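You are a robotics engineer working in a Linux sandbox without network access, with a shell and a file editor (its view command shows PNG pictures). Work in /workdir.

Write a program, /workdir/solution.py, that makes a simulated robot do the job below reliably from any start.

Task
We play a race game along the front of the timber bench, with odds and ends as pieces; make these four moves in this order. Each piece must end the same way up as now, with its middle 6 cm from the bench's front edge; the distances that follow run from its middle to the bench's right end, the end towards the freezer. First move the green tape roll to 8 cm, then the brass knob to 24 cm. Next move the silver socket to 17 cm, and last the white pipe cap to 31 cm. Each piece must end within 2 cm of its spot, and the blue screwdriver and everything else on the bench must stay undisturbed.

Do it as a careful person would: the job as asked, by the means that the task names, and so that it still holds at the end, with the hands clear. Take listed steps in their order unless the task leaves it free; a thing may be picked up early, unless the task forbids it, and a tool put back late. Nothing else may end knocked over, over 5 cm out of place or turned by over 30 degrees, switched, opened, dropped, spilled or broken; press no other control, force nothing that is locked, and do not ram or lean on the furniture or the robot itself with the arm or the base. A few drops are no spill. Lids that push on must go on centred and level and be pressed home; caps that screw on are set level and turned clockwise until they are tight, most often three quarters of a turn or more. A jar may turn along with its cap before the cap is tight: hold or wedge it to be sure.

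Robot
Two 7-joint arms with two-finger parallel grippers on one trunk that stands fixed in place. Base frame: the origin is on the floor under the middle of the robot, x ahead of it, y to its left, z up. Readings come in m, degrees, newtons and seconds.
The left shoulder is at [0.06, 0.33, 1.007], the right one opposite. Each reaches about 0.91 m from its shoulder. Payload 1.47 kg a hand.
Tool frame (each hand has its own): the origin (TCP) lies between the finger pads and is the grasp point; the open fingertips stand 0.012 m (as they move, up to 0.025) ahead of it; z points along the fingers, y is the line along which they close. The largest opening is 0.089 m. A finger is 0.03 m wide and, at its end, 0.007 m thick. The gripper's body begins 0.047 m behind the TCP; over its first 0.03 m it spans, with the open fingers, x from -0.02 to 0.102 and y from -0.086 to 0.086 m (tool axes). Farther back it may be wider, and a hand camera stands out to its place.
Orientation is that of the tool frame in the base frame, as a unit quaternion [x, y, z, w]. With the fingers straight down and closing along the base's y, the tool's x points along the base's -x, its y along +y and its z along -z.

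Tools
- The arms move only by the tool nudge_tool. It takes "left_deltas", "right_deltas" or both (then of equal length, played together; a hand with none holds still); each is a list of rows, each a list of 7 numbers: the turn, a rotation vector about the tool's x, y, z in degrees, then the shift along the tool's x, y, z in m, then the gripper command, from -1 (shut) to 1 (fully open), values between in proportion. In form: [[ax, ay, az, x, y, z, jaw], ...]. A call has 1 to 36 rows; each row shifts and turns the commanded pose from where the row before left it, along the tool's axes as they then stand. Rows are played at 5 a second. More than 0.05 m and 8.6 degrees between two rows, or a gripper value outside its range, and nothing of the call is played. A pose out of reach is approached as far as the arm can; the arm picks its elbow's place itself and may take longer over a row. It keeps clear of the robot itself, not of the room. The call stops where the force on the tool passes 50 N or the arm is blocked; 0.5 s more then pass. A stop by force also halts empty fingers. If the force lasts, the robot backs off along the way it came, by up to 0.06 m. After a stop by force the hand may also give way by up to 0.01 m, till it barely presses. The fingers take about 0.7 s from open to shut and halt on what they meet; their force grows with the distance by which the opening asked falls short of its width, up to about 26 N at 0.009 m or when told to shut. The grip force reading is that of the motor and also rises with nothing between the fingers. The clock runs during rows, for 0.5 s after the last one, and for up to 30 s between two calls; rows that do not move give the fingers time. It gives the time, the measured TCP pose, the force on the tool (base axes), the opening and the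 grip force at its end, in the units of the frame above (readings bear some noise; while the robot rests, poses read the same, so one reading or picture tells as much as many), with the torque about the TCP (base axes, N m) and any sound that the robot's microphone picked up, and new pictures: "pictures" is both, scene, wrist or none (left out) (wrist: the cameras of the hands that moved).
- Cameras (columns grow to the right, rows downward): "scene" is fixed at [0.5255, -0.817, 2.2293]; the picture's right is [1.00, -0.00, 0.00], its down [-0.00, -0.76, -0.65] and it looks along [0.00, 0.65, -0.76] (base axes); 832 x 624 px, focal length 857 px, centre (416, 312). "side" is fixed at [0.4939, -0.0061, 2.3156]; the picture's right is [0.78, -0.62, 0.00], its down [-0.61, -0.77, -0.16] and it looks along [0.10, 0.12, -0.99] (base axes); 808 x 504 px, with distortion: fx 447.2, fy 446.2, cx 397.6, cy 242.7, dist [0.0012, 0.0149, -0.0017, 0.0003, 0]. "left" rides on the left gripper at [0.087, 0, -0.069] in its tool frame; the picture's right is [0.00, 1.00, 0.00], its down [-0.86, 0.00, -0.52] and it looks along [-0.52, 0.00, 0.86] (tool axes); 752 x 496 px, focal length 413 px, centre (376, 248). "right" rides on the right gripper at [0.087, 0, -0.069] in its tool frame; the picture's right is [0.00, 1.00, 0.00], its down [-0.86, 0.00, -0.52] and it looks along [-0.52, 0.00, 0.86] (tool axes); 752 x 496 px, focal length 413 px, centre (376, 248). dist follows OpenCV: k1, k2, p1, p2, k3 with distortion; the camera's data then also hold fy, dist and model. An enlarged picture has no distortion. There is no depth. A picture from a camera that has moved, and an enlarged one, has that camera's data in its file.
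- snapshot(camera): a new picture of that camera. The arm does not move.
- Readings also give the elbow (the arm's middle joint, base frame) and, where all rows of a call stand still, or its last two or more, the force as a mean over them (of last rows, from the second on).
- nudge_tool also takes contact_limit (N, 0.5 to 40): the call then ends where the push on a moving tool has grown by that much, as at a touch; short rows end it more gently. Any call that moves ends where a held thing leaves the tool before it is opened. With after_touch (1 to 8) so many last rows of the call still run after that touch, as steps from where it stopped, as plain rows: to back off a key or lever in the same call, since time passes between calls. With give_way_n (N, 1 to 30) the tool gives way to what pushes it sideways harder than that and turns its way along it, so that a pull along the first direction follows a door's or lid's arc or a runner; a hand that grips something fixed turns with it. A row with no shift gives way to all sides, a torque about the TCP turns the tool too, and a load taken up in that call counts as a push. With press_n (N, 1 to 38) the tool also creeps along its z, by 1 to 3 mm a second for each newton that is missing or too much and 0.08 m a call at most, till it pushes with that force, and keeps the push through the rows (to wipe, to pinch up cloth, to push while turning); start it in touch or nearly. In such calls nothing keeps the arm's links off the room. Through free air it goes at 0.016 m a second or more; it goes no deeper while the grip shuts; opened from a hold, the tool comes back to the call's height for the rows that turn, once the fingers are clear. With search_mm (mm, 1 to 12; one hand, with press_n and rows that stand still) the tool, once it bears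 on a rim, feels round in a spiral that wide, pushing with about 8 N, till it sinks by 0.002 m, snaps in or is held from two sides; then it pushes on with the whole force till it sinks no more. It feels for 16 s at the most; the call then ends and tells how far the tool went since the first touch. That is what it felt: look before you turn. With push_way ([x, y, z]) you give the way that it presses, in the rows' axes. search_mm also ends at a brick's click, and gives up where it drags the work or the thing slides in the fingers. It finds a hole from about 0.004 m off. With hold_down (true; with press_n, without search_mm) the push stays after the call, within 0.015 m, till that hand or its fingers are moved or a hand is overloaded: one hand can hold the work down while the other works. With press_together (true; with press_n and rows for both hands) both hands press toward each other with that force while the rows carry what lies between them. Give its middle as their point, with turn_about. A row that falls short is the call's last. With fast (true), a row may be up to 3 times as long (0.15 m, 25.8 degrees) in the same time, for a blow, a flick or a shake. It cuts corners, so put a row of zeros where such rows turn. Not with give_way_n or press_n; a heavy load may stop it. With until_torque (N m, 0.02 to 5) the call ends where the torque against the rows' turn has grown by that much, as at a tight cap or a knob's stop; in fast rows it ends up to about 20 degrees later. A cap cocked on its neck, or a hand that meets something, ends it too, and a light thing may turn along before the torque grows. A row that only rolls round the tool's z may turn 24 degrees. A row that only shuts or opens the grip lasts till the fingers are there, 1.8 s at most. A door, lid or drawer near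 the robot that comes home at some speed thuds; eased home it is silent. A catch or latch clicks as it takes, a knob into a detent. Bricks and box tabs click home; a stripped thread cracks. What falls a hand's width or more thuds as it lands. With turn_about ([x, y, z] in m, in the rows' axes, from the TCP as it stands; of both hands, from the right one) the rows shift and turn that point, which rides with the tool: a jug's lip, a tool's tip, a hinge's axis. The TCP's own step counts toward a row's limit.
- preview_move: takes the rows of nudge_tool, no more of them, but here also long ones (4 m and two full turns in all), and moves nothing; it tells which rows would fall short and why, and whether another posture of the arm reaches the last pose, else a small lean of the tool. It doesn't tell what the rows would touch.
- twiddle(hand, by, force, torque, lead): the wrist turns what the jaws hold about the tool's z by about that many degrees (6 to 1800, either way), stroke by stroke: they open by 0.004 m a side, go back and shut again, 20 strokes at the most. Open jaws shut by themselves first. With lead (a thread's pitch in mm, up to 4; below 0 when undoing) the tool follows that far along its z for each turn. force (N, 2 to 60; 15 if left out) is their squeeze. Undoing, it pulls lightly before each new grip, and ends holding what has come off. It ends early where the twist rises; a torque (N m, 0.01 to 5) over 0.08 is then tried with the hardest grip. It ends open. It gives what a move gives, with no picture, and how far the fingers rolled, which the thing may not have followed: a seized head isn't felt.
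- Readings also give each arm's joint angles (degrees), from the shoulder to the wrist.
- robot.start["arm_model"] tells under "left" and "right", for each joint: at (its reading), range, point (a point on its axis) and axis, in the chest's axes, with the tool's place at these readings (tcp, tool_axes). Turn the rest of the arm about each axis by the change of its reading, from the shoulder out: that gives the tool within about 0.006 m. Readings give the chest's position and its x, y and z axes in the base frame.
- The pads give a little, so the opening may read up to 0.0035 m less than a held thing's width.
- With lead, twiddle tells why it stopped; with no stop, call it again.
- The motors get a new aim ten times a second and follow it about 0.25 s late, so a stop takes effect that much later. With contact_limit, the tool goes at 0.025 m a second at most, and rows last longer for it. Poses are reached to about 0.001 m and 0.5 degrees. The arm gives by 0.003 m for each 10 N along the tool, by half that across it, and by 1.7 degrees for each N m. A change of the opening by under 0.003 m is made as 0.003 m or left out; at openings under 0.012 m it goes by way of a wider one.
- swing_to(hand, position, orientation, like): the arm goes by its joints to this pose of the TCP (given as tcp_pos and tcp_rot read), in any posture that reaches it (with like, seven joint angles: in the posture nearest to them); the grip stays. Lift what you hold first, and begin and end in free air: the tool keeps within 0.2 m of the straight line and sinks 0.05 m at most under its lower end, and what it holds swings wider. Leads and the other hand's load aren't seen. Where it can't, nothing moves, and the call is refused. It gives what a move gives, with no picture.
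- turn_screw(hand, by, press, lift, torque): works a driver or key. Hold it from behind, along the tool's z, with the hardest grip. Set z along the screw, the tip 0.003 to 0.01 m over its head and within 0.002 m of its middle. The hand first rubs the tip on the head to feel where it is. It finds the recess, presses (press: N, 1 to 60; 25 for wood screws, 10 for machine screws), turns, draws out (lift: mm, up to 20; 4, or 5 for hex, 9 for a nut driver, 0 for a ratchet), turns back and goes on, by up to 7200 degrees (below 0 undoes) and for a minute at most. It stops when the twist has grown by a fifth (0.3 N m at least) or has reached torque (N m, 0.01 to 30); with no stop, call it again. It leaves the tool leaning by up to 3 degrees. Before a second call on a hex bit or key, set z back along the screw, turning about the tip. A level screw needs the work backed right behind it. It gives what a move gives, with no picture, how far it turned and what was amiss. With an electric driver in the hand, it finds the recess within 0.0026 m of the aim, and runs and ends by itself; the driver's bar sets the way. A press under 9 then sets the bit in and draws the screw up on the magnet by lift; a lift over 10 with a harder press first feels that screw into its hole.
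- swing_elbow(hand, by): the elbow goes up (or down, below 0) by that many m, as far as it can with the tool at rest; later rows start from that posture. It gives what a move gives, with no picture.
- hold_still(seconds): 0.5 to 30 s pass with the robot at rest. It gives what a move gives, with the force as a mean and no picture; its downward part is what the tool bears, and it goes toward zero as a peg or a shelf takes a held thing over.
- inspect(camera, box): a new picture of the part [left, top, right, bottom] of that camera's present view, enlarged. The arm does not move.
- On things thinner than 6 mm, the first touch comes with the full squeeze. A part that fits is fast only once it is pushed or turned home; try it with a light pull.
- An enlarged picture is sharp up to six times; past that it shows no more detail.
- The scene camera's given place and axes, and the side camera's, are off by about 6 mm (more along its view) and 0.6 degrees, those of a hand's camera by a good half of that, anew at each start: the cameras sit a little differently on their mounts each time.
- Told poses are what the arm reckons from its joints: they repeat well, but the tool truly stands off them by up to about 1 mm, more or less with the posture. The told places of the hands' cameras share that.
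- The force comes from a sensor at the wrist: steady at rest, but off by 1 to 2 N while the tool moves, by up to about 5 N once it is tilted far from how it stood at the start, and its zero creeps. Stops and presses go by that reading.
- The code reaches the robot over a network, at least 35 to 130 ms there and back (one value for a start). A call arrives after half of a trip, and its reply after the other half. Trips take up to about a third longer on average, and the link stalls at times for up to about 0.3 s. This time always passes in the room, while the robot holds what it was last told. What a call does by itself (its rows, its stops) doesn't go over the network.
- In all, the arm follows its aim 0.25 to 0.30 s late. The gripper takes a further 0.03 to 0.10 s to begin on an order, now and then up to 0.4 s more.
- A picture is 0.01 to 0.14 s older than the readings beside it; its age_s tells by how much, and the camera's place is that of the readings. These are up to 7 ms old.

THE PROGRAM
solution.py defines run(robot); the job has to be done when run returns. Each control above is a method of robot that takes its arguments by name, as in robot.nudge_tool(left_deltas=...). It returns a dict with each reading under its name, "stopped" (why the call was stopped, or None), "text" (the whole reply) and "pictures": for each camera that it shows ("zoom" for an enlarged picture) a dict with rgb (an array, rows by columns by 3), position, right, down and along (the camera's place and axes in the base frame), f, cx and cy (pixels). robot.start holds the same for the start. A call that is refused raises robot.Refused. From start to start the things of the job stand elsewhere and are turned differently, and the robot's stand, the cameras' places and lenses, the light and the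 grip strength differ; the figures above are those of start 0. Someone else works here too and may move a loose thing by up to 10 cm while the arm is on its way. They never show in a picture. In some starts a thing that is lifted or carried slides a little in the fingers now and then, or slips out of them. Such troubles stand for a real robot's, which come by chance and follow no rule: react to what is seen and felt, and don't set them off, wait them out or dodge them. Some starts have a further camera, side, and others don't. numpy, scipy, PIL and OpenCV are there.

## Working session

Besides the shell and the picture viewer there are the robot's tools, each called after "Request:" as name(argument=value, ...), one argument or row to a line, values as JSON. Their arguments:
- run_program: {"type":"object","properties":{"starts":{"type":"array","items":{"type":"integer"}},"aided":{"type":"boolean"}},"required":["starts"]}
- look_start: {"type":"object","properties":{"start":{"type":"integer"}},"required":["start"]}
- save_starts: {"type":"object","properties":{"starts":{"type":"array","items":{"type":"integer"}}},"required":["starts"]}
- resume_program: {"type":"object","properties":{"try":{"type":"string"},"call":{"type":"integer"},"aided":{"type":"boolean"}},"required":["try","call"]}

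Start 0 reads:
clock: 0.0
left_tcp_pos: [0.2932, 0.1297, 1.3]
left_tcp_rot: [0.0, 1.0, 0.0, 0.0]
left_ft_force: [0.0, 0.0, 0.0]
left_torque: [0.0, 0.0, 0.0]
left_finger_gap: 0.0888
left_gripper_force: 0.1
left_joint angles: [45.2, -14.5, -3.1, 73.4, -0.9, 121.0, -138.3]
left_elbow: [0.0461, 0.3479, 1.3039]
right_tcp_pos: [0.2809, -0.1536, 1.2966]
right_tcp_rot: [0.0, 1.0, 0.0, 0.0]
right_ft_force: [0.0, 0.0, 0.0]
right_torque: [0.0, 0.0, 0.0]
right_finger_gap: 0.0888
right_gripper_force: 0.0
right_joint angles: [48.3, -19.5, -6.0, 78.3, -2.3, 121.0, -138.5]
right_elbow: [0.032, -0.3699, 1.3009]
chest position: [-0.0001, 0.0001, 1.0069]
chest axes: [[1.0, -0.0002, 0.0], [0.0002, 1.0, 0.0], [0.0, 0.0, 1.0]]
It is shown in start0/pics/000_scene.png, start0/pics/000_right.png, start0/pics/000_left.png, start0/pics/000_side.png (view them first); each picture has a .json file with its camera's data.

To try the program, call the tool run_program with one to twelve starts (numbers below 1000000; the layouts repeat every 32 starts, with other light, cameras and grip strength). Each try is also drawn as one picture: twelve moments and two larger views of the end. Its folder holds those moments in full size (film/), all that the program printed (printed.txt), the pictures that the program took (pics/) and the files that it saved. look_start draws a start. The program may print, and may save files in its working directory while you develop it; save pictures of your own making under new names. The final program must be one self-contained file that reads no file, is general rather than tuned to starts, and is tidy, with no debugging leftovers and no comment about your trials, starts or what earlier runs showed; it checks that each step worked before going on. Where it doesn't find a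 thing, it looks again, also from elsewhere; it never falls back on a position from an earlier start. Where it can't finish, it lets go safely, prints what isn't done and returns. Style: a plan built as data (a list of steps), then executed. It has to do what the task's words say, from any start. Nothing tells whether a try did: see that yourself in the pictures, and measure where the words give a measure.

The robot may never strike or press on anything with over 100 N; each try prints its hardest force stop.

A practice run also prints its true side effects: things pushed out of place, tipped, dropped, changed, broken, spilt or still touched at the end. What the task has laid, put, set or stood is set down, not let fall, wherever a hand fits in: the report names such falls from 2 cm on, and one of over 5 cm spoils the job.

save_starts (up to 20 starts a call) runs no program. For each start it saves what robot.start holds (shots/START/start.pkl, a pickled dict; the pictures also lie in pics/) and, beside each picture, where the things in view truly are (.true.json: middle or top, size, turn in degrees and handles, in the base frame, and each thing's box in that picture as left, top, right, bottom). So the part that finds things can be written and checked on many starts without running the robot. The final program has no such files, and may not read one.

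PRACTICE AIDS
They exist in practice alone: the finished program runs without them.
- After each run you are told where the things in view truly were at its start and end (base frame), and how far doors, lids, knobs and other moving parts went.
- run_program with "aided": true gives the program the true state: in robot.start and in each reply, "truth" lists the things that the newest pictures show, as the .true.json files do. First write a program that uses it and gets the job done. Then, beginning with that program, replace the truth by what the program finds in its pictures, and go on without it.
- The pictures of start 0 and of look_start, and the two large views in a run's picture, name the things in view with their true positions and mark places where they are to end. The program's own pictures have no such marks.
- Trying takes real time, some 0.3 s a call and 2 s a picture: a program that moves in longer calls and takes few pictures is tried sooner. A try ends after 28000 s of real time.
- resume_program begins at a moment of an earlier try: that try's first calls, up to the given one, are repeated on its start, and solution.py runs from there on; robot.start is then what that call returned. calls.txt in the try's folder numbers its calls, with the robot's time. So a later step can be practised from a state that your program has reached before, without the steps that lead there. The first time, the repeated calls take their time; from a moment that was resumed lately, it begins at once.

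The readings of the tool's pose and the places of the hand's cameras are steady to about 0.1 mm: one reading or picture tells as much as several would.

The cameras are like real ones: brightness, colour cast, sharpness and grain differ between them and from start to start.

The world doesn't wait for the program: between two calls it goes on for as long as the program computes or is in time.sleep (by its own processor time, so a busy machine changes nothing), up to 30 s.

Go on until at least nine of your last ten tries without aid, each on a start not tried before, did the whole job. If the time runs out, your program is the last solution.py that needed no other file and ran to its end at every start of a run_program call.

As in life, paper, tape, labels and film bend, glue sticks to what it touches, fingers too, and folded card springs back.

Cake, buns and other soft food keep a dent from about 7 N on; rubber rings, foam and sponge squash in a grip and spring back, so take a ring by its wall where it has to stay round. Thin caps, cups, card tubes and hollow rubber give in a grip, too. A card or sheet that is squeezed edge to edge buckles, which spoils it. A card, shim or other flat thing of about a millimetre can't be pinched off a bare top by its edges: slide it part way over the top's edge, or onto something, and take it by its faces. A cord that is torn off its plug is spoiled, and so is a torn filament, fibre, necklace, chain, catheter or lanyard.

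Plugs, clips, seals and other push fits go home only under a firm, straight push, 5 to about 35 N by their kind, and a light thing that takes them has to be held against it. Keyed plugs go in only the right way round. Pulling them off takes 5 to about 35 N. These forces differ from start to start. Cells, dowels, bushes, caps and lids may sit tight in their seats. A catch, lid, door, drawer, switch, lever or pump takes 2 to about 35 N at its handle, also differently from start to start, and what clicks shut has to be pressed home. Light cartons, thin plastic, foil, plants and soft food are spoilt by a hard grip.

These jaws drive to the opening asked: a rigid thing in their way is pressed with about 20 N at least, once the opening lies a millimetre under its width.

```bash
cd /workdir; ls -laR . | head -50; for f in start0/pics/*.json; do echo $f; cat $f; echo; done; nproc; free -g; python3 -V; pip list 2>/dev/null
```

```text
.:
total 16
drwxr-xr-x  4 agent agent 4096 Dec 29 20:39 .
drwxr-xr-x 22 root  root  4096 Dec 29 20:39 ..
drwxr-xr-x  2 agent agent 4096 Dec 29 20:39 pics
drwxr-xr-x  3 agent agent 4096 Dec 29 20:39 start0

./pics:
total 8
drwxr-xr-x 2 agent agent 4096 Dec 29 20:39 .
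drwxr-xr-x 4 agent agent 4096 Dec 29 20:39 ..

./start0:
total 12
drwxr-xr-x 3 agent agent 4096 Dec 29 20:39 .
drwxr-xr-x 4 agent agent 4096 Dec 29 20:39 ..
drwxr-xr-x 2 agent agent 4096 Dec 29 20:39 pics

./start0/pics:
total 2204
drwxr-xr-x 2 agent agent   4096 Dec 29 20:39 .
drwxr-xr-x 3 agent agent   4096 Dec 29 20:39 ..
-rw-r--r-- 1 agent agent    195 Jan  1  1970 000_left.json
-rw-r--r-- 1 agent agent 506787 Jan  1  1970 000_left.png
-rw-r--r-- 1 agent agent    197 Jan  1  1970 000_right.json
-rw-r--r-- 1 agent agent 422157 Jan  1  1970 000_right.png
-rw-r--r-- 1 agent agent    192 Jan  1  1970 000_scene.json
-rw-r--r-- 1 agent agent 647017 Jan  1  1970 000_scene.png
-rw-r--r-- 1 agent agent    275 Jan  1  1970 000_side.json
-rw-r--r-- 1 agent agent 648690 Jan  1  1970 000_side.png
start0/pics/000_left.json
{"position": [0.2062, 0.1296, 1.369], "right": [0.0009, 1.0, -0.0019], "down": [0.8552, 0.0001, 0.5182], "along": [0.5182, -0.0021, -0.8552], "f": 413.4, "cx": 376.0, "cy": 248.0, "age_s": 0.047}
start0/pics/000_right.json
{"position": [0.1933, -0.1534, 1.3662], "right": [0.002, 1.0, -0.0015], "down": [0.8555, -0.0009, 0.5177], "along": [0.5177, -0.0023, -0.8555], "f": 413.4, "cx": 376.0, "cy": 248.0, "age_s": 0.041}
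start0/pics/000_scene.json
{"position": [0.5255, -0.817, 2.2293], "right": [1.0, -0.004, 0.0], "down": [-0.0031, -0.756, -0.6546], "along": [0.0026, 0.6546, -0.756], "f": 857.2, "cx": 416.0, "cy": 312.0, "age_s": 0.043}
start0/pics/000_side.json
{"position": [0.4939, -0.0061, 2.3156], "right": [0.784, -0.6207, 0.0], "down": [-0.6131, -0.7745, -0.1556], "along": [0.0966, 0.122, -0.9878], "f": 447.2, "cx": 397.6, "cy": 242.7, "fy": 446.2, "dist": [0.0012, 0.0149, -0.0017, 0.0003, 0], "model": "radial", "age_s": 0.051}
2
               total        used        free      shared  buff/cache   available
Mem:               3           0           3           0           0           3
Swap:              0           0           0
Python 3.13.15
```

View /workdir/start0/pics/000_scene.png

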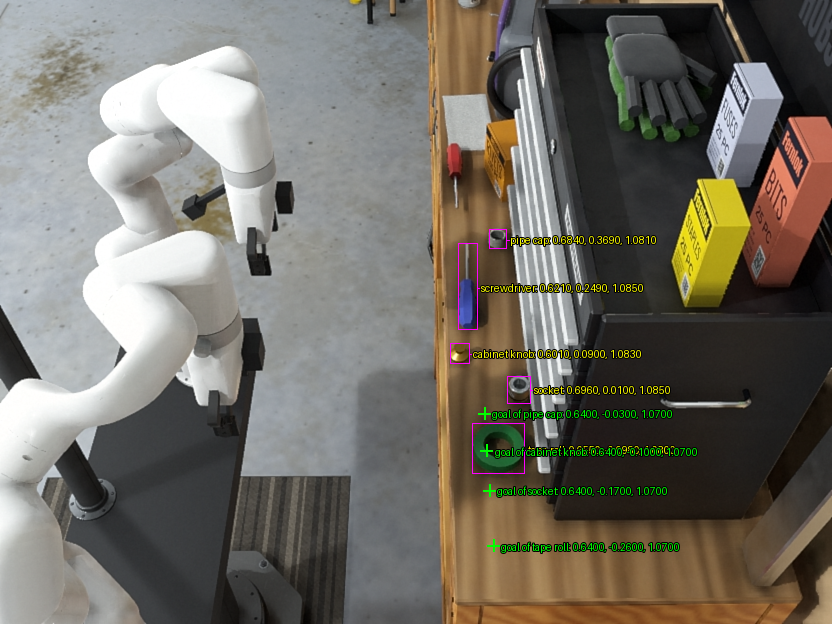

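View /workdir/start0/pics/000_right.png

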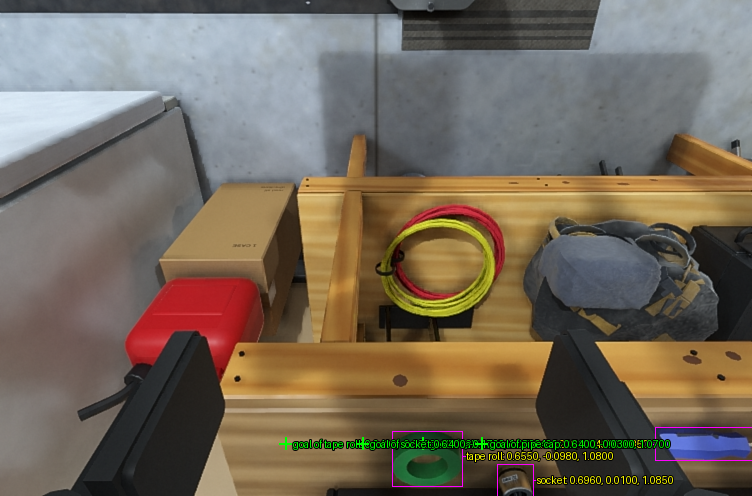

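View /workdir/start0/pics/000_left.png

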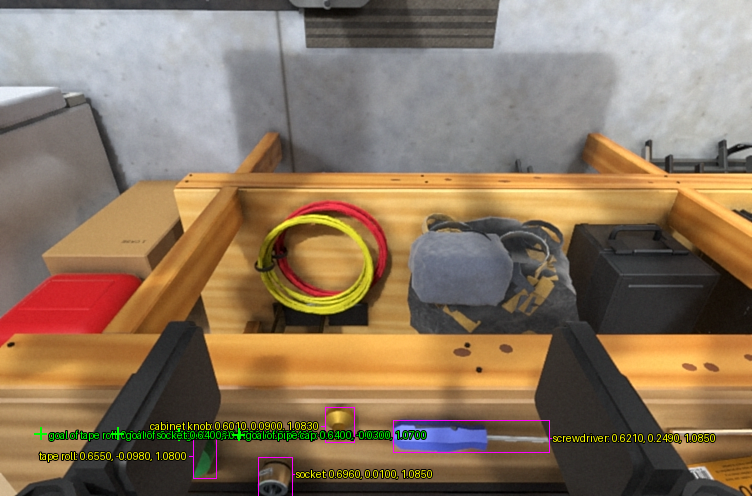

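View /workdir/start0/pics/000_side.png

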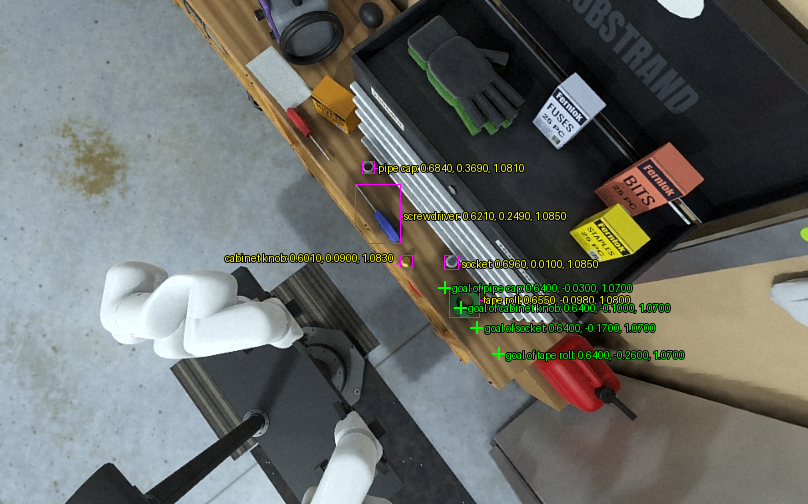

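Request:
save_starts(
  starts=[0,1,2,3,4,5,6,7,8,9,10,11,12,13,14,15,16,17,18,19],
)

```text
shots/0: start.pkl, pics/000_scene.true.json, pics/000_right.true.json, pics/000_left.true.json, pics/000_side.true.json
shots/1: start.pkl, pics/000_scene.true.json, pics/000_right.true.json, pics/000_left.true.json, pics/000_side.true.json
shots/2: start.pkl, pics/000_scene.true.json, pics/000_right.true.json, pics/000_left.true.json, pics/000_side.true.json
shots/3: start.pkl, pics/000_scene.true.json, pics/000_right.true.json, pics/000_left.true.json, pics/000_side.true.json
shots/4: start.pkl, pics/000_scene.true.json, pics/000_right.true.json, pics/000_left.true.json, pics/000_side.true.json
shots/5: start.pkl, pics/000_scene.true.json, pics/000_right.true.json, pics/000_left.true.json, pics/000_side.true.json
shots/6: start.pkl, pics/000_scene.true.json, pics/000_right.true.json, pics/000_left.true.json, pics/000_side.true.json
shots/7: start.pkl, pics/000_scene.true.json, pics/000_right.true.json, pics/000_left.true.json, pics/000_side.true.json
shots/8: start.pkl, pics/000_scene.true.json, pics/000_right.true.json, pics/000_left.true.json, pics/000_side.true.json
shots/9: start.pkl, pics/000_scene.true.json, pics/000_right.true.json, pics/000_left.true.json, pics/000_side.true.json
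shots/10: start.pkl, pics/000_scene.true.json, pics/000_right.true.json, pics/000_left.true.json, pics/000_side.true.json
shots/11: start.pkl, pics/000_scene.true.json, pics/000_right.true.json, pics/000_left.true.json, pics/000_side.true.json
shots/12: start.pkl, pics/000_scene.true.json, pics/000_right.true.json, pics/000_left.true.json, pics/000_side.true.json
shots/13: start.pkl, pics/000_scene.true.json, pics/000_right.true.json, pics/000_left.true.json, pics/000_side.true.json
shots/14: start.pkl, pics/000_scene.true.json, pics/000_right.true.json, pics/000_left.true.json, pics/000_side.true.json
shots/15: start.pkl, pics/000_scene.true.json, pics/000_right.true.json, pics/000_left.true.json, pics/000_side.true.json
shots/16: start.pkl, pics/000_scene.true.json, pics/000_right.true.json, pics/000_left.true.json, pics/000_side.true.json
shots/17: start.pkl, pics/000_scene.true.json, pics/000_right.true.json, pics/000_left.true.json, pics/000_side.true.json
shots/18: start.pkl, pics/000_scene.true.json, pics/000_right.true.json, pics/000_left.true.json, pics/000_side.true.json
shots/19: start.pkl, pics/000_scene.true.json, pics/000_right.true.json, pics/000_left.true.json, pics/000_side.true.json
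```

```bash
cd /workdir; python3 -c "
import numpy, scipy, cv2, PIL; print(numpy.__version__, scipy.__version__, cv2.__version__, PIL.__version__)"; python3 -m pip list 2>/dev/null; python3 -c "import matplotlib; print(matplotlib.__version__)"; ls shots/0 shots/0/*
```

```text
2.3.5 1.16.1 4.12.0 12.3.0
shots/0/start.pkl

shots/0:
pics
start.pkl

shots/0/pics:
000_left.json
000_left.png
000_left.true.json
000_right.json
000_right.png
000_right.true.json
000_scene.json
000_scene.png
000_scene.true.json
000_side.json
000_side.png
000_side.true.jsonTraceback (most recent call last):
  File "<string>", line 1, in <module>
    import matplotlib; print(matplotlib.__version__)
    ^^^^^^^^^^^^^^^^^
ModuleNotFoundError: No module named 'matplotlib'
```

```bash
cd /workdir; cat shots/0/pics/000_scene.true.json; echo; python3 -c "
import pickle, numpy as np
d=pickle.load(open('shots/0/start.pkl','rb'))
for k,v in d.items():
    if k=='pictures':
        for c,p in v.items(): print(c,{a:(b if a!='rgb' else b.shape) for a,b in p.items()})
    else: print(k,repr(v))
"
```

```text
{"time_s": 0.0, "things": [{"name": "tape roll", "centre": [0.655, -0.098, 1.08], "size": [0.08, 0.08, 0.019], "yaw": -96.0, "tilt": 0, "foot_top_z": [1.07, 1.089], "box": [472, 423, 524, 473]}, {"name": "cabinet knob", "centre": [0.601, 0.09, 1.083], "size": [0.032, 0.032, 0.027], "yaw": -65.0, "tilt": 0, "foot_top_z": [1.07, 1.097], "box": [450, 343, 469, 363]}, {"name": "socket", "centre": [0.696, 0.01, 1.085], "size": [0.034, 0.034, 0.03], "yaw": -60.0, "tilt": 0, "foot_top_z": [1.07, 1.1], "box": [507, 376, 530, 403]}, {"name": "pipe cap", "centre": [0.684, 0.369, 1.081], "size": [0.032, 0.032, 0.022], "yaw": 83.0, "tilt": 0, "foot_top_z": [1.07, 1.092], "box": [489, 229, 506, 248]}, {"name": "screwdriver",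 "centre": [0.621, 0.249, 1.085], "size": [0.2, 0.032, 0.028], "yaw": 88.0, "tilt": 1, "foot_top_z": [1.069, 1.1], "box": [458, 243, 477, 329]}]}
stopped None
text 'clock: 0.0\nleft_tcp_pos: [0.2932, 0.1297, 1.3]\nleft_tcp_rot: [0.0, 1.0, 0.0, 0.0]\nleft_ft_force: [0.0, 0.0, 0.0]\nleft_torque: [0.0, 0.0, 0.0]\nleft_finger_gap: 0.0888\nleft_gripper_force: 0.1\nleft_joint angles: [45.2, -14.5, -3.1, 73.4, -0.9, 121.0, -138.3]\nleft_elbow: [0.0461, 0.3479, 1.3039]\nright_tcp_pos: [0.2809, -0.1536, 1.2966]\nright_tcp_rot: [0.0, 1.0, 0.0, 0.0]\nright_ft_force: [0.0, 0.0, 0.0]\nright_torque: [0.0, 0.0, 0.0]\nright_finger_gap: 0.0888\nright_gripper_force: 0.0\nright_joint angles: [48.3, -19.5, -6.0, 78.3, -2.3, 121.0, -138.5]\nright_elbow: [0.032, -0.3699, 1.3009]\nchest position: [-0.0001, 0.0001, 1.0069]\nchest axes: [[1.0, -0.0002, 0.0], [0.0002, 1.0, 0.0], [0.0, 0.0, 1.0]]'
clock 0.0
left_tcp_pos [0.2932, 0.1297, 1.3]
left_tcp_rot [0.0, 1.0, 0.0, 0.0]
left_ft_force [0.0, 0.0, 0.0]
left_torque [0.0, 0.0, 0.0]
left_finger_gap 0.0888
left_gripper_force 0.1
left_joint angles [45.2, -14.5, -3.1, 73.4, -0.9, 121.0, -138.3]
left_elbow [0.0461, 0.3479, 1.3039]
right_tcp_pos [0.2809, -0.1536, 1.2966]
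right_tcp_rot [0.0, 1.0, 0.0, 0.0]
right_ft_force [0.0, 0.0, 0.0]
right_torque [0.0, 0.0, 0.0]
right_finger_gap 0.0888
right_gripper_force 0.0
right_joint angles [48.3, -19.5, -6.0, 78.3, -2.3, 121.0, -138.5]
right_elbow [0.032, -0.3699, 1.3009]
chest position [-0.0001, 0.0001, 1.0069]
chest axes [[1.0, -0.0002, 0.0], [0.0002, 1.0, 0.0], [0.0, 0.0, 1.0]]
scene {'position': array([ 0.5255, -0.817 ,  2.2293]), 'right': array([ 1.   , -0.004,  0.   ]), 'down': array([-0.0031, -0.756 , -0.6546]), 'along': array([ 0.0026,  0.6546, -0.756 ]), 'f': 857.2, 'cx': 416.0, 'cy': 312.0, 'age_s': 0.043, 'rgb': (624, 832, 3)}
right {'position': array([ 0.1933, -0.1534,  1.3662]), 'right': array([ 0.002 ,  1.    , -0.0015]), 'down': array([ 0.8555, -0.0009,  0.5177]), 'along': array([ 0.5177, -0.0023, -0.8555]), 'f': 413.4, 'cx': 376.0, 'cy': 248.0, 'age_s': 0.041, 'rgb': (496, 752, 3)}
left {'position': array([0.2062, 0.1296, 1.369 ]), 'right': array([ 9.0e-04,  1.0e+00, -1.9e-03]), 'down': array([8.552e-01, 1.000e-04, 5.182e-01]), 'along': array([ 0.5182, -0.0021, -0.8552]), 'f': 413.4, 'cx': 376.0, 'cy': 248.0, 'age_s': 0.047, 'rgb': (496, 752, 3)}
side {'position': array([ 0.4939, -0.0061,  2.3156]), 'right': array([ 0.784 , -0.6207,  0.    ]), 'down': array([-0.6131, -0.7745, -0.1556]), 'along': array([ 0.0966,  0.122 , -0.9878]), 'f': 447.2, 'cx': 397.6, 'cy': 242.7, 'fy': 446.2, 'dist': array([ 0.0012,  0.0149, -0.0017,  0.0003,  0.    ]), 'model': 'radial', 'age_s': 0.051, 'rgb': (504, 808, 3)}
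arm_model {'left': {'at': [45.18, -14.49, -3.13, 73.44, -0.9, 121.0, -138.29], 'range': [[-175.0, 175.0], [-116.0, 118.0], [-175.0, 175.0], [-3.0, 181.0], [-175.0, 175.0], [-95.0, 178.0], [-175.0, 175.0]], 'point': [[0.06, 0.33, 0.0], [0.06, 0.33, 0.0], [0.0083, 0.382, 0.2837], [0.0461, 0.348, 0.2968], [0.2364, 0.1804, 0.5397], [0.2364, 0.1804, 0.5397], [0.2931, 0.1298, 0.4427]], 'axis': [[0.0, 0.0, -1.0], [0.7093, 0.7049, 0.0], [0.1764, -0.1775, -0.9682], [0.6709, 0.7414, -0.0137], [-0.6401, 0.5698, -0.5154], [0.665, 0.7469, -0.0002], [-0.0001, 0.0004, 1.0]], 'slides': [False, False, False, False, False, False, False], 'tcp': [0.2932, 0.1297, 0.2929], 'tool_axes': [[-1.0, -0.0006, -0.0001], [-0.0006, 1.0, -0.0004], [0.0001, -0.0004, -1.0]]}, 'right': {'at': [48.33, -19.47, -5.98, 78.35, -2.31, 121.01, -138.5], 'range': [[-175.0, 175.0], [-116.0, 118.0], [-175.0, 175.0], [-3.0, 181.0], [-175.0, 175.0], [-95.0, 178.0], [-175.0, 175.0]], 'point': [[0.06, -0.33, 0.0], [0.06, -0.33, 0.0], [-0.0049, -0.403, 0.2762], [0.0319, -0.3698, 0.2936], [0.224, -0.2041, 0.5364], [0.224, -0.2041, 0.5364], [0.2809, -0.1538, 0.4394]], 'axis': [[0.0, 0.0, 1.0], [-0.7469, 0.6649, 0.0], [-0.2217, -0.249, 0.9428], [-0.6775, 0.7347, 0.0347], [0.6421, 0.5678, 0.5151], [-0.6625, 0.749, 0.0003], [-0.0002, 0.0001, -1.0]], 'slides': [False, False, False, False, False, False, False], 'tcp': [0.2809, -0.1538, 0.2896], 'tool_axes': [[-1.0, 0.0002, 0.0002], [0.0002, 1.0, 0.0001], [-0.0002, 0.0001, -1.0]]}}
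```

```bash
cd /workdir; python3 -c "
import json,pickle
for s in range(20):
    d=pickle.load(open(f'shots/{s}/start.pkl','rb'))
    print(s, d['left_tcp_pos'],d['right_tcp_pos'],d['chest position'], d['pictures']['scene']['position'], d['pictures']['scene']['f'],d['pictures']['scene']['rgb'].shape,d['pictures']['left']['rgb'].shape,d['pictures']['left']['f'])
    t=json.load(open(f'shots/{s}/pics/000_scene.true.json'))
    print(json.dumps(t)[:1500])
"
```

```text
0 [0.2932, 0.1297, 1.3] [0.2809, -0.1536, 1.2966] [-0.0001, 0.0001, 1.0069] [ 0.5255 -0.817   2.2293] 857.2 (624, 832, 3) (496, 752, 3) 413.4
{"time_s": 0.0, "things": [{"name": "tape roll", "centre": [0.655, -0.098, 1.08], "size": [0.08, 0.08, 0.019], "yaw": -96.0, "tilt": 0, "foot_top_z": [1.07, 1.089], "box": [472, 423, 524, 473]}, {"name": "cabinet knob", "centre": [0.601, 0.09, 1.083], "size": [0.032, 0.032, 0.027], "yaw": -65.0, "tilt": 0, "foot_top_z": [1.07, 1.097], "box": [450, 343, 469, 363]}, {"name": "socket", "centre": [0.696, 0.01, 1.085], "size": [0.034, 0.034, 0.03], "yaw": -60.0, "tilt": 0, "foot_top_z": [1.07, 1.1], "box": [507, 376, 530, 403]}, {"name": "pipe cap", "centre": [0.684, 0.369, 1.081], "size": [0.032, 0.032, 0.022], "yaw": 83.0, "tilt": 0, "foot_top_z": [1.07, 1.092], "box": [489, 229, 506, 248]}, {"name": "screwdriver", "centre": [0.621, 0.249, 1.085], "size": [0.2, 0.032, 0.028], "yaw": 88.0, "tilt": 1, "foot_top_z": [1.069, 1.1], "box": [458, 243, 477, 329]}]}
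1 [0.304, 0.1012, 1.277] [0.2741, -0.1657, 1.3105] [0.0001, -0.0001, 1.0071] [ 0.7121 -0.8321  2.2213] 857.2 (624, 832, 3) (496, 752, 3) 413.4
{"time_s": 0.0, "things": [{"name": "tape roll", "centre": [0.62, -0.064, 1.08], "size": [0.08, 0.08, 0.019], "yaw": 97.0, "tilt": 0, "foot_top_z": [1.07, 1.089], "box": [483, 395, 534, 443]}, {"name": "cabinet knob", "centre": [0.595, 0.068, 1.083], "size": [0.032, 0.032, 0.027], "yaw": 117.0, "tilt": 0, "foot_top_z": [1.07, 1.097], "box": [501, 341, 520, 362]}, {"name": "socket", "centre": [0.667, 0.242, 1.085], "size": [0.034, 0.034, 0.03], "yaw": -17.0, "tilt": 0, "foot_top_z": [1.07, 1.1], "box": [561, 274, 582, 299]}, {"name": "pipe cap", "centre": [0.694, 0.055, 1.081], "size": [0.032, 0.032, 0.022], "yaw": 156.0, "tilt": 0, "foot_top_z": [1.07, 1.092], "box": [558, 360, 572, 382]}, {"name": "screwdriver", "centre": [0.604, 0.306, 1.085], "size": [0.2, 0.032, 0.028], "yaw": 86.0, "tilt": 1, "foot_top_z": [1.069, 1.1], "box": [523, 218, 559, 297]}]}
2 [0.3125, 0.071, 1.285] [0.3583, -0.157, 1.2565] [0.0, 0.0, 1.007] [ 0.4024 -0.4224  2.1292] 691.1 (624, 832, 3) (496, 752, 3) 413.4
{"time_s": 0.0, "things": [{"name": "tape roll", "centre": [0.693, -0.095, 1.08], "size": [0.08, 0.08, 0.019], "yaw": -95.0, "tilt": 0, "foot_top_z": [1.07, 1.089], "box": [450, 364, 500, 414]}, {"name": "cabinet knob", "centre": [0.725, -0.206, 1.083], "size": [0.032, 0.032, 0.027], "yaw": 105.0, "tilt": 0, "foot_top_z": [1.07, 1.097], "box": [517, 428, 538, 449]}, {"name": "socket", "centre": [0.65, 0.096, 1.085], "size": [0.034, 0.034, 0.03], "yaw": 30.0, "tilt": 0, "foot_top_z": [1.07, 1.1], "box": [388, 293, 410, 319]}, {"name": "pipe cap", "centre": [0.738, 0.244, 1.081], "size": [0.032, 0.032, 0.022], "yaw": -180.0, "tilt": 0, "foot_top_z":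 [1.07, 1.092], "box": [396, 215, 413, 236]}, {"name": "screwdriver", "centre": [0.665, 0.244, 1.085], "size": [0.2, 0.032, 0.028], "yaw": 81.0, "tilt": 1, "foot_top_z": [1.069, 1.1], "box": [352, 196, 392, 288]}]}
3 [0.314, 0.0616, 1.2561] [0.2564, -0.1924, 1.3191] [-0.0, -0.0, 1.0071] [ 0.3528 -0.6453  1.9603] 805.7 (624, 832, 3) (496, 752, 3) 413.4
{"time_s": 0.0, "things": [{"name": "tape roll", "centre": [0.615, -0.112, 1.08], "size": [0.08, 0.08, 0.019], "yaw": -99.0, "tilt": 0, "foot_top_z": [1.07, 1.089], "box": [444, 371, 505, 429]}, {"name": "cabinet knob", "centre": [0.57, 0.067, 1.083], "size": [0.032, 0.032, 0.027], "yaw": -88.0, "tilt": 0, "foot_top_z": [1.07, 1.097], "box": [390, 294, 413, 319]}, {"name": "socket", "centre": [0.637, 0.08, 1.085], "size": [0.034, 0.034, 0.03], "yaw": 166.0, "tilt": 0, "foot_top_z": [1.07, 1.1], "box": [431, 273, 455, 304]}, {"name": "pipe cap", "centre": [0.63, 0.138, 1.081], "size": [0.032, 0.032, 0.022], "yaw": 59.0, "tilt": 0, "foot_top_z": [1.07, 1.092], "box": [415, 251, 437, 276]}, {"name": "screwdriver", "centre": [0.58, 0.214, 1.085], "size": [0.2, 0.032, 0.028], "yaw": -90.0, "tilt": 1, "foot_top_z": [1.069, 1.1], "box": [356, 190, 401, 281]}, {"name": "black chest second drawer", "centre": [0.746, 0.01, 1.22], "handles": [[0.656, 0.01, 1.263]], "moves": "slides", "axis": [-1.0, 0.0, 0.0], "now": 0.0, "shut_open": [0.0, 0.213], "box": [405, 81, 624, 472]}, {"name": "black chest third drawer", "centre": [0.748, 0.01, 1.305], "handles": [[0.656, 0.01, 1.343]], "moves": "slides", "axis": [-1.0, 0.0, 0.0], "now": 0.0, "shut_open": [0.0, 0.213], "box": [405, 31, 640, 427]}]}
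4 [0.3012, 0.1091, 1.2557] [0.3488, -0.1779, 1.2562] [-0.0001, 0.0001, 1.0068] [0.2305 0.9903 1.9362] 622.8 (624, 832, 3) (496, 752, 3) 413.4
{"time_s": 0.0, "things": [{"name": "tape roll", "centre": [0.672, -0.05, 1.08], "size": [0.08, 0.08, 0.019], "yaw": -177.0, "tilt": 0, "foot_top_z": [1.07, 1.089], "box": [435, 219, 470, 247]}, {"name": "cabinet knob", "centre": [0.682, 0.035, 1.083], "size": [0.032, 0.032, 0.027], "yaw": -180.0, "tilt": 0, "foot_top_z": [1.07, 1.097], "box": [424, 243, 439, 260]}, {"name": "socket", "centre": [0.733, 0.181, 1.085], "size": [0.034, 0.034, 0.03], "yaw": 61.0, "tilt": 0, "foot_top_z": [1.07, 1.1], "box": [369, 273, 386, 294]}, {"name": "pipe cap", "centre": [0.736, 0.27, 1.081], "size": [0.032, 0.032, 0.022], "yaw": 167.0, "tilt": 0, "foot_top_z": [1.07, 1.092], "box": [345, 302, 362, 320]}, {"name": "screwdriver", "centre": [0.68, 0.246, 1.085], "size": [0.2, 0.032, 0.028], "yaw": -90.0, "tilt": 1, "foot_top_z": [1.069, 1.1], "box": [353, 280, 410, 350]}]}
5 [0.3127, 0.0684, 1.2881] [0.2758, -0.1628, 1.3251] [0.0, -0.0001, 1.007] [ 0.3562 -0.4229  2.1501] 681.7 (624, 832, 3) (496, 752, 3) 413.4
{"time_s": 0.0, "things": [{"name": "tape roll", "centre": [0.676, -0.129, 1.08], "size": [0.08, 0.08, 0.019], "yaw": -90.0, "tilt": 0, "foot_top_z": [1.07, 1.089], "box": [468, 344, 517, 392]}, {"name": "cabinet knob", "centre": [0.608, -0.021, 1.083], "size": [0.032, 0.032, 0.027], "yaw": 167.0, "tilt": 0, "foot_top_z": [1.07, 1.097], "box": [415, 328, 433, 347]}, {"name": "socket", "centre": [0.668, -0.017, 1.085], "size": [0.034, 0.034, 0.03], "yaw": 95.0, "tilt": 0, "foot_top_z": [1.07, 1.1], "box": [442, 305, 464, 330]}, {"name": "pipe cap", "centre": [0.701, 0.218, 1.081], "size": [0.032, 0.032, 0.022], "yaw": 160.0, "tilt": 0, "foot_top_z":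 [1.07, 1.092], "box": [390, 204, 407, 224]}, {"name": "screwdriver", "centre": [0.63, 0.212, 1.085], "size": [0.2, 0.032, 0.028], "yaw": -90.0, "tilt": 1, "foot_top_z": [1.069, 1.1], "box": [336, 192, 396, 273]}]}
6 [0.3126, 0.0708, 1.2941] [0.2623, -0.1834, 1.3212] [-0.0, -0.0, 1.007] [0.1077 0.8782 1.9876] 671.7 (624, 832, 3) (496, 752, 3) 413.4
{"time_s": 0.0, "things": [{"name": "tape roll", "centre": [0.686, -0.155, 1.08], "size": [0.08, 0.08, 0.019], "yaw": 2.0, "tilt": 0, "foot_top_z": [1.07, 1.089], "box": [488, 195, 526, 225]}, {"name": "cabinet knob", "centre": [0.692, -0.073, 1.083], "size": [0.032, 0.032, 0.027], "yaw": -118.0, "tilt": 0, "foot_top_z": [1.07, 1.097], "box": [476, 218, 491, 235]}, {"name": "socket", "centre": [0.677, 0.041, 1.085], "size": [0.034, 0.034, 0.03], "yaw": -146.0, "tilt": 0, "foot_top_z": [1.07, 1.1], "box": [448, 246, 466, 267]}, {"name": "pipe cap", "centre": [0.609, 0.177, 1.081], "size": [0.032, 0.032, 0.022], "yaw": 154.0, "tilt": 0, "foot_top_z": [1.07, 1.092], "box": [434, 302, 451, 321]}, {"name": "screwdriver", "centre": [0.689, 0.317, 1.085], "size": [0.2, 0.032, 0.028], "yaw": 101.0, "tilt": 1, "foot_top_z": [1.069, 1.1], "box": [328, 296, 392, 373]}]}
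7 [0.1906, 0.2578, 1.3442] [0.3184, 0.032, 1.2558] [-0.0001, -0.0, 1.0071] [ 0.5784 -0.0057  2.1126] 674.2 (624, 832, 3) (496, 752, 3) 413.4
{"time_s": 0.0, "things": [{"name": "tape roll", "centre": [0.542, 0.42, 1.08], "size": [0.08, 0.08, 0.019], "yaw": 146.0, "tilt": 0, "foot_top_z": [1.07, 1.089], "box": [501, 393, 551, 443]}, {"name": "cabinet knob", "centre": [0.353, 0.487, 1.083], "size": [0.032, 0.032, 0.027], "yaw": -133.0, "tilt": 0, "foot_top_z": [1.07, 1.097], "box": [433, 327, 451, 347]}, {"name": "socket", "centre": [0.35, 0.585, 1.085], "size": [0.034, 0.034, 0.03], "yaw": 111.0, "tilt": 0, "foot_top_z": [1.07, 1.1], "box": [456, 280, 476, 304]}, {"name": "pipe cap", "centre": [0.433, 0.542, 1.081], "size": [0.032, 0.032, 0.022], "yaw": -149.0, "tilt": 0, "foot_top_z": [1.07, 1.092], "box": [487, 320, 507, 341]}, {"name": "screwdriver", "centre": [0.225, 0.666, 1.085], "size": [0.2, 0.032, 0.028], "yaw": -45.0, "tilt": 1, "foot_top_z": [1.069, 1.1], "box": [405, 192, 443, 277]}]}
8 [0.3004, 0.1113, 1.2563] [0.3499, -0.1752, 1.2563] [0.0001, 0.0, 1.007] [0.3863 1.14   1.8203] 600.2 (624, 832, 3) (496, 752, 3) 413.4
{"time_s": 0.0, "things": [{"name": "tape roll", "centre": [0.667, -0.124, 1.08], "size": [0.08, 0.08, 0.019], "yaw": -98.0, "tilt": 0, "foot_top_z": [1.07, 1.089], "box": [389, 192, 422, 215]}, {"name": "cabinet knob", "centre": [0.614, 0.033, 1.083], "size": [0.032, 0.032, 0.027], "yaw": 153.0, "tilt": 0, "foot_top_z": [1.07, 1.097], "box": [407, 231, 421, 247]}, {"name": "socket", "centre": [0.687, 0.077, 1.085], "size": [0.034, 0.034, 0.03], "yaw": -92.0, "tilt": 0, "foot_top_z": [1.07, 1.1], "box": [370, 236, 387, 256]}, {"name": "pipe cap", "centre": [0.645, 0.132, 1.081], "size": [0.032, 0.032, 0.022], "yaw": -43.0, "tilt": 0, "foot_top_z":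 [1.07, 1.092], "box": [383, 256, 398, 272]}, {"name": "screwdriver", "centre": [0.63, 0.268, 1.085], "size": [0.2, 0.032, 0.028], "yaw": -90.0, "tilt": 1, "foot_top_z": [1.069, 1.1], "box": [363, 272, 395, 342]}]}
9 [0.2943, 0.1244, 1.2777] [0.2744, -0.5306, 1.2559] [0.0001, 0.0001, 1.0069] [ 0.486  -0.8652  1.8856] 857.2 (624, 832, 3) (496, 752, 3) 413.4
{"time_s": 0.0, "things": [{"name": "tape roll", "centre": [0.668, -0.05, 1.08], "size": [0.08, 0.08, 0.019], "yaw": -112.0, "tilt": 0, "foot_top_z": [1.07, 1.089], "box": [474, 370, 535, 423]}, {"name": "cabinet knob", "centre": [0.609, 0.057, 1.083], "size": [0.032, 0.032, 0.027], "yaw": -29.0, "tilt": 0, "foot_top_z": [1.07, 1.097], "box": [441, 332, 463, 356]}, {"name": "socket", "centre": [0.697, 0.169, 1.085], "size": [0.034, 0.034, 0.03], "yaw": -9.0, "tilt": 0, "foot_top_z": [1.07, 1.1], "box": [489, 278, 513, 306]}, {"name": "pipe cap", "centre": [0.683, 0.38, 1.081], "size": [0.032, 0.032, 0.022], "yaw": -73.0, "tilt": 0, "foot_top_z": [1.07, 1.092], "box": [465, 210, 484, 230]}, {"name": "screwdriver", "centre": [0.621, 0.331, 1.085], "size": [0.2, 0.032, 0.028], "yaw": -88.0, "tilt": 1, "foot_top_z": [1.069, 1.1], "box": [426, 200, 451, 271]}]}
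10 [0.3096, 0.0815, 1.2558] [0.262, -0.1846, 1.3142] [0.0, -0.0001, 1.007] [ 0.6499 -0.5322  2.0825] 715.4 (624, 832, 3) (496, 752, 3) 413.4
{"time_s": 0.0, "things": [{"name": "tape roll", "centre": [0.646, -0.141, 1.08], "size": [0.08, 0.08, 0.019], "yaw": 171.0, "tilt": 0, "foot_top_z": [1.07, 1.089], "box": [469, 437, 525, 494]}, {"name": "cabinet knob", "centre": [0.676, -0.233, 1.083], "size": [0.032, 0.032, 0.027], "yaw": 65.0, "tilt": 0, "foot_top_z": [1.07, 1.097], "box": [486, 521, 509, 545]}, {"name": "socket", "centre": [0.681, 0.206, 1.085], "size": [0.034, 0.034, 0.03], "yaw": 156.0, "tilt": 0, "foot_top_z": [1.07, 1.1], "box": [565, 275, 589, 301]}, {"name": "pipe cap", "centre": [0.654, 0.07, 1.081], "size": [0.032, 0.032, 0.022], "yaw": 106.0, "tilt": 0, "foot_top_z": [1.07, 1.092], "box": [529, 338, 551, 361]}, {"name": "screwdriver", "centre": [0.6, 0.234, 1.085], "size": [0.2, 0.032, 0.028], "yaw": -95.0, "tilt": 1, "foot_top_z": [1.069, 1.1], "box": [512, 218, 561, 305]}]}
11 [0.3081, 0.0876, 1.2987] [0.259, -0.1893, 1.3027] [-0.0001, -0.0001, 1.0069] [ 0.3267 -0.8174  2.3099] 857.2 (624, 832, 3) (496, 752, 3) 413.4
{"time_s": 0.0, "things": [{"name": "tape roll", "centre": [0.714, -0.171, 1.08], "size": [0.08, 0.08, 0.019], "yaw": -11.0, "tilt": 0, "foot_top_z": [1.07, 1.089], "box": [455, 395, 504, 442]}, {"name": "cabinet knob", "centre": [0.645, -0.034, 1.083], "size": [0.032, 0.032, 0.027], "yaw": 114.0, "tilt": 0, "foot_top_z": [1.07, 1.097], "box": [401, 359, 419, 379]}, {"name": "socket", "centre": [0.732, -0.017, 1.085], "size": [0.034, 0.034, 0.03], "yaw": 31.0, "tilt": 0, "foot_top_z": [1.07, 1.1], "box": [442, 332, 463, 357]}, {"name": "pipe cap", "centre": [0.744, 0.081, 1.081], "size": [0.032, 0.032, 0.022], "yaw": 61.0, "tilt": 0, "foot_top_z":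 [1.07, 1.092], "box": [428, 294, 445, 314]}, {"name": "screwdriver", "centre": [0.68, 0.185, 1.085], "size": [0.2, 0.032, 0.028], "yaw": -90.0, "tilt": 1, "foot_top_z": [1.069, 1.1], "box": [360, 235, 405, 312]}]}
12 [0.2458, 0.3051, 1.3185] [0.3151, 0.0567, 1.2562] [-0.0001, 0.0, 1.007] [ 0.497  -0.1417  2.0238] 830.2 (624, 832, 3) (496, 752, 3) 413.4
{"time_s": 0.0, "things": [{"name": "tape roll", "centre": [0.494, 0.378, 1.08], "size": [0.08, 0.08, 0.019], "yaw": 148.0, "tilt": 0, "foot_top_z": [1.07, 1.089], "box": [476, 378, 540, 440]}, {"name": "cabinet knob", "centre": [0.567, 0.323, 1.083], "size": [0.032, 0.032, 0.027], "yaw": 153.0, "tilt": 0, "foot_top_z": [1.07, 1.097], "box": [545, 446, 572, 474]}, {"name": "socket", "centre": [0.243, 0.617, 1.085], "size": [0.034, 0.034, 0.03], "yaw": 33.0, "tilt": 0, "foot_top_z": [1.07, 1.1], "box": [353, 220, 378, 250]}, {"name": "pipe cap", "centre": [0.375, 0.472, 1.081], "size": [0.032, 0.032, 0.022], "yaw": -170.0, "tilt": 0, "foot_top_z": [1.07, 1.092], "box": [420, 318, 444, 345]}, {"name": "screwdriver", "centre": [0.303, 0.629, 1.085], "size": [0.2, 0.032, 0.028], "yaw": -45.0, "tilt": 1, "foot_top_z": [1.069, 1.1], "box": [367, 190, 446, 282]}, {"name": "black chest third drawer", "centre": [0.486, 0.642, 1.305], "handles": [[0.421, 0.577, 1.343]], "moves": "slides", "axis": [-0.71, -0.71, 0.0], "now": 0.0, "shut_open": [0.0, 0.213], "box": [358, 0, 710, 357]}, {"name": "black chest fourth drawer", "centre": [0.489, 0.645, 1.377], "handles": [[0.421, 0.577, 1.403]], "moves": "slides", "axis": [-0.71, -0.71, 0.0], "now": 0.0, "shut_open": [0.0, 0.213], "box": [375, 0, 730, 314]}, {"name": "black chest second drawer", "centre": [0.485, 0.641, 1.22], "handles": [[0.421, 0.577, 1.263]], "moves": "slides", "axis":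 [-0.71, -0.71, 0.0], "now": 0.0, "shut_open": [0.0, 0.2
13 [0.3637, 0.1445, 1.2558] [0.3561, -0.1614, 1.2555] [-0.0001, -0.0001, 1.0069] [ 0.7463 -0.7018  1.7971] 857.2 (624, 832, 3) (496, 752, 3) 413.4
{"time_s": 0.0, "things": [{"name": "tape roll", "centre": [0.674, 0.002, 1.079], "size": [0.08, 0.08, 0.019], "yaw": -167.0, "tilt": 0, "foot_top_z": [1.07, 1.089], "box": [511, 345, 582, 406]}, {"name": "cabinet knob", "centre": [0.713, 0.084, 1.083], "size": [0.032, 0.032, 0.027], "yaw": -162.0, "tilt": 0, "foot_top_z": [1.07, 1.097], "box": [578, 319, 605, 349]}, {"name": "socket", "centre": [0.648, 0.083, 1.085], "size": [0.034, 0.034, 0.03], "yaw": -77.0, "tilt": 0, "foot_top_z": [1.07, 1.1], "box": [525, 304, 555, 339]}, {"name": "pipe cap", "centre": [0.71, 0.228, 1.081], "size": [0.032, 0.032, 0.022], "yaw": -90.0, "tilt": 0, "foot_top_z": [1.07, 1.092], "box": [595, 251, 621, 277]}, {"name": "screwdriver", "centre": [0.652, 0.235, 1.085], "size": [0.2, 0.032, 0.028], "yaw": 83.0, "tilt": 1, "foot_top_z": [1.069, 1.1], "box": [533, 209, 590, 301]}]}
14 [0.3102, 0.0811, 1.2862] [0.2476, -0.5552, 1.2775] [-0.0001, -0.0, 1.007] [ 0.391  -1.026   2.2641] 857.2 (624, 832, 3) (496, 752, 3) 413.4
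{"time_s": 0.0, "things": [{"name": "tape roll", "centre": [0.587, -0.161, 1.08], "size": [0.08, 0.08, 0.019], "yaw": -122.0, "tilt": 0, "foot_top_z": [1.07, 1.089], "box": [453, 418, 501, 462]}, {"name": "cabinet knob", "centre": [0.558, -0.05, 1.083], "size": [0.032, 0.032, 0.027], "yaw": -90.0, "tilt": 0, "foot_top_z": [1.07, 1.097], "box": [442, 380, 460, 400]}, {"name": "socket", "centre": [0.618, 0.159, 1.085], "size": [0.034, 0.034, 0.03], "yaw": 72.0, "tilt": 0, "foot_top_z": [1.07, 1.1], "box": [459, 294, 478, 316]}, {"name": "pipe cap", "centre": [0.606, 0.216, 1.081], "size": [0.032, 0.032, 0.022], "yaw": 28.0, "tilt": 0, "foot_top_z": [1.07, 1.092], "box": [450, 278, 466, 296]}, {"name": "screwdriver", "centre": [0.548, 0.18, 1.085], "size": [0.2, 0.032, 0.028], "yaw": -90.0, "tilt": 1, "foot_top_z": [1.069, 1.1], "box": [419, 264, 439, 337]}, {"name": "black chest third drawer", "centre": [0.748, 0.06, 1.305], "handles": [[0.656, 0.06, 1.343]], "moves": "slides", "axis": [-1.0, 0.0, 0.0], "now": 0.0, "shut_open": [0.0, 0.213], "box": [475, 131, 565, 404]}, {"name": "black chest second drawer", "centre": [0.746, 0.06, 1.22], "handles": [[0.656, 0.06, 1.263]], "moves": "slides", "axis": [-1.0, 0.0, 0.0], "now": 0.0, "shut_open": [0.0, 0.213], "box": [473, 162, 558, 441]}]}
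15 [0.3038, 0.0998, 1.2829] [0.3566, -0.1627, 1.2565] [0.0002, 0.0001, 1.0071] [ 0.3393 -0.7727  2.2344] 857.2 (624, 832, 3) (496, 752, 3) 413.4
{"time_s": 0.0, "things": [{"name": "tape roll", "centre": [0.673, -0.112, 1.079], "size": [0.08, 0.08, 0.019], "yaw": 131.0, "tilt": 0, "foot_top_z": [1.07, 1.089], "box": [442, 415, 492, 465]}, {"name": "cabinet knob", "centre": [0.725, 0.0, 1.083], "size": [0.032, 0.032, 0.027], "yaw": -43.0, "tilt": 0, "foot_top_z": [1.07, 1.097], "box": [460, 366, 480, 387]}, {"name": "socket", "centre": [0.732, 0.075, 1.085], "size": [0.034, 0.034, 0.03], "yaw": 69.0, "tilt": 0, "foot_top_z": [1.07, 1.1], "box": [447, 329, 468, 355]}, {"name": "pipe cap", "centre": [0.732, 0.161, 1.081], "size": [0.032, 0.032, 0.022], "yaw": -32.0, "tilt": 0, "foot_top_z": [1.07, 1.092], "box": [431, 298, 449, 318]}, {"name": "screwdriver", "centre": [0.68, 0.28, 1.085], "size": [0.2, 0.032, 0.028], "yaw": -90.0, "tilt": 1, "foot_top_z": [1.069, 1.1], "box": [368, 232, 410, 307]}]}
16 [0.353, 0.1693, 1.2564] [0.2972, -0.1183, 1.2919] [0.0002, 0.0001, 1.0071] [ 0.2864 -0.2709  2.1399] 630.4 (624, 832, 3) (496, 752, 3) 413.4
{"time_s": 0.0, "things": [{"name": "tape roll", "centre": [0.615, -0.055, 1.08], "size": [0.08, 0.08, 0.019], "yaw": 155.0, "tilt": 0, "foot_top_z": [1.07, 1.089], "box": [469, 335, 515, 381]}, {"name": "cabinet knob", "centre": [0.548, 0.056, 1.083], "size": [0.032, 0.032, 0.027], "yaw": 4.0, "tilt": 0, "foot_top_z": [1.07, 1.097], "box": [415, 323, 433, 341]}, {"name": "socket", "centre": [0.571, 0.143, 1.085], "size": [0.034, 0.034, 0.03], "yaw": 96.0, "tilt": 0, "foot_top_z": [1.07, 1.1], "box": [397, 277, 417, 300]}, {"name": "pipe cap", "centre": [0.643, 0.347, 1.081], "size": [0.032, 0.032, 0.022], "yaw": 174.0, "tilt": 0, "foot_top_z":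 [1.07, 1.092], "box": [368, 186, 384, 205]}, {"name": "screwdriver", "centre": [0.561, 0.297, 1.085], "size": [0.2, 0.032, 0.028], "yaw": 85.0, "tilt": 1, "foot_top_z": [1.069, 1.1], "box": [330, 194, 386, 276]}, {"name": "black chest second drawer", "centre": [0.746, 0.11, 1.22], "handles": [[0.656, 0.11, 1.263]], "moves": "slides", "axis": [-1.0, 0.0, 0.0], "now": 0.0, "shut_open": [0.0, 0.213], "box": [351, 97, 632, 388]}, {"name": "black chest third drawer", "centre": [0.748, 0.11, 1.305], "handles": [[0.656, 0.11, 1.343]], "moves": "slides", "axis": [-1.0, 0.0, 0.0], "now": 0.0, "shut_open": [0.0, 0.213], "box": [347, 63, 651, 370]}, {"name": "black chest bottom drawer", "centre": [0.745, 0.11, 1.126], "handles": [[0.656, 0.11, 1.173]], "moves": "slides", "axis": [-1.0, 0.0, 0.0], "now": 0.0, "shut_open": [0.0, 0.213], "box": [356
17 [0.315, 0.0589, 1.2561] [0.2499, -0.5541, 1.2987] [-0.0, 0.0, 1.0071] [ 0.6598 -0.8528  1.9904] 857.2 (624, 832, 3) (496, 752, 3) 413.4
{"time_s": 0.0, "things": [{"name": "tape roll", "centre": [0.695, -0.169, 1.079], "size": [0.08, 0.08, 0.019], "yaw": 75.0, "tilt": 0, "foot_top_z": [1.07, 1.089], "box": [605, 434, 672, 496]}, {"name": "cabinet knob", "centre": [0.675, 0.006, 1.083], "size": [0.032, 0.032, 0.027], "yaw": -13.0, "tilt": 0, "foot_top_z": [1.07, 1.097], "box": [634, 348, 658, 374]}, {"name": "socket", "centre": [0.734, -0.001, 1.085], "size": [0.034, 0.034, 0.03], "yaw": 101.0, "tilt": 0, "foot_top_z": [1.07, 1.1], "box": [675, 358, 704, 390]}, {"name": "pipe cap", "centre": [0.732, 0.263, 1.081], "size": [0.032, 0.032, 0.022], "yaw": -151.0, "tilt": 0, "foot_top_z": [1.07, 1.092], "box": [699, 243, 723, 266]}, {"name": "screwdriver", "centre": [0.67, 0.271, 1.085], "size": [0.2, 0.032, 0.028], "yaw": -95.0, "tilt": 1,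 "foot_top_z": [1.069, 1.1], "box": [655, 202, 694, 281]}]}
18 [0.3076, 0.0898, 1.2559] [0.3269, -0.2157, 1.2558] [-0.0, 0.0, 1.0069] [ 0.3658 -0.6756  1.8421] 857.2 (624, 832, 3) (496, 752, 3) 413.4
{"time_s": 0.0, "things": [{"name": "tape roll", "centre": [0.679, -0.141, 1.08], "size": [0.08, 0.08, 0.019], "yaw": 34.0, "tilt": 0, "foot_top_z": [1.07, 1.089], "box": [493, 400, 565, 467]}, {"name": "cabinet knob", "centre": [0.647, -0.038, 1.083], "size": [0.032, 0.032, 0.027], "yaw": -124.0, "tilt": 0, "foot_top_z": [1.07, 1.097], "box": [456, 360, 482, 390]}, {"name": "socket", "centre": [0.663, 0.084, 1.085], "size": [0.034, 0.034, 0.03], "yaw": -79.0, "tilt": 0, "foot_top_z": [1.07, 1.1], "box": [431, 288, 460, 321]}, {"name": "pipe cap", "centre": [0.693, 0.222, 1.081], "size": [0.032, 0.032, 0.022], "yaw": -150.0, "tilt": 0, "foot_top_z": [1.07, 1.092], "box": [421, 227, 443, 252]}, {"name": "screwdriver", "centre": [0.63, 0.237, 1.085], "size": [0.2, 0.032, 0.028], "yaw": -90.0, "tilt": 1, "foot_top_z": [1.069, 1.1], "box": [358, 196, 411, 285]}]}
19 [0.3137, 0.067, 1.2832] [0.2531, -0.1968, 1.2989] [0.0001, -0.0001, 1.0068] [ 0.5279 -0.8126  1.7745] 857.2 (624, 832, 3) (496, 752, 3) 413.4
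{"time_s": 0.0, "things": [{"name": "tape roll", "centre": [0.57, -0.174, 1.08], "size": [0.08, 0.08, 0.019], "yaw": -56.0, "tilt": 0, "foot_top_z": [1.07, 1.089], "box": [509, 393, 586, 461]}, {"name": "cabinet knob", "centre": [0.566, 0.006, 1.083], "size": [0.032, 0.032, 0.027], "yaw": -144.0, "tilt": 0, "foot_top_z": [1.07, 1.097], "box": [533, 300, 560, 329]}, {"name": "socket", "centre": [0.635, 0.019, 1.085], "size": [0.034, 0.034, 0.03], "yaw": 28.0, "tilt": 0, "foot_top_z": [1.07, 1.1], "box": [589, 293, 620, 329]}, {"name": "pipe cap", "centre": [0.628, 0.076, 1.081], "size": [0.032, 0.032, 0.022], "yaw": -15.0, "tilt": 0, "foot_top_z": [1.07, 1.092], "box": [584, 270, 611, 297]}, {"name": "screwdriver", "centre": [0.585, 0.247, 1.085], "size": [0.2, 0.032, 0.028], "yaw": -127.0, "tilt": 1, "foot_top_z": [1.069, 1.1], "box": [518, 173, 611, 236]}, {"name": "black chest third drawer", "centre": [0.748, 0.01, 1.305], "handles": [[0.656, 0.01, 1.343]], "moves": "slides", "axis": [-1.0, 0.0, 0.0], "now": 0.0, "shut_open": [0.0, 0.213], "box": [637, 6, 736, 390]}, {"name": "black chest second drawer", "centre": [0.746, 0.01, 1.22], "handles": [[0.656, 0.01, 1.263]], "moves": "slides", "axis": [-1.0, 0.0, 0.0], "now": 0.0, "shut_open": [0.0, 0.213], "box": [627, 62, 712, 464]}]}
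```

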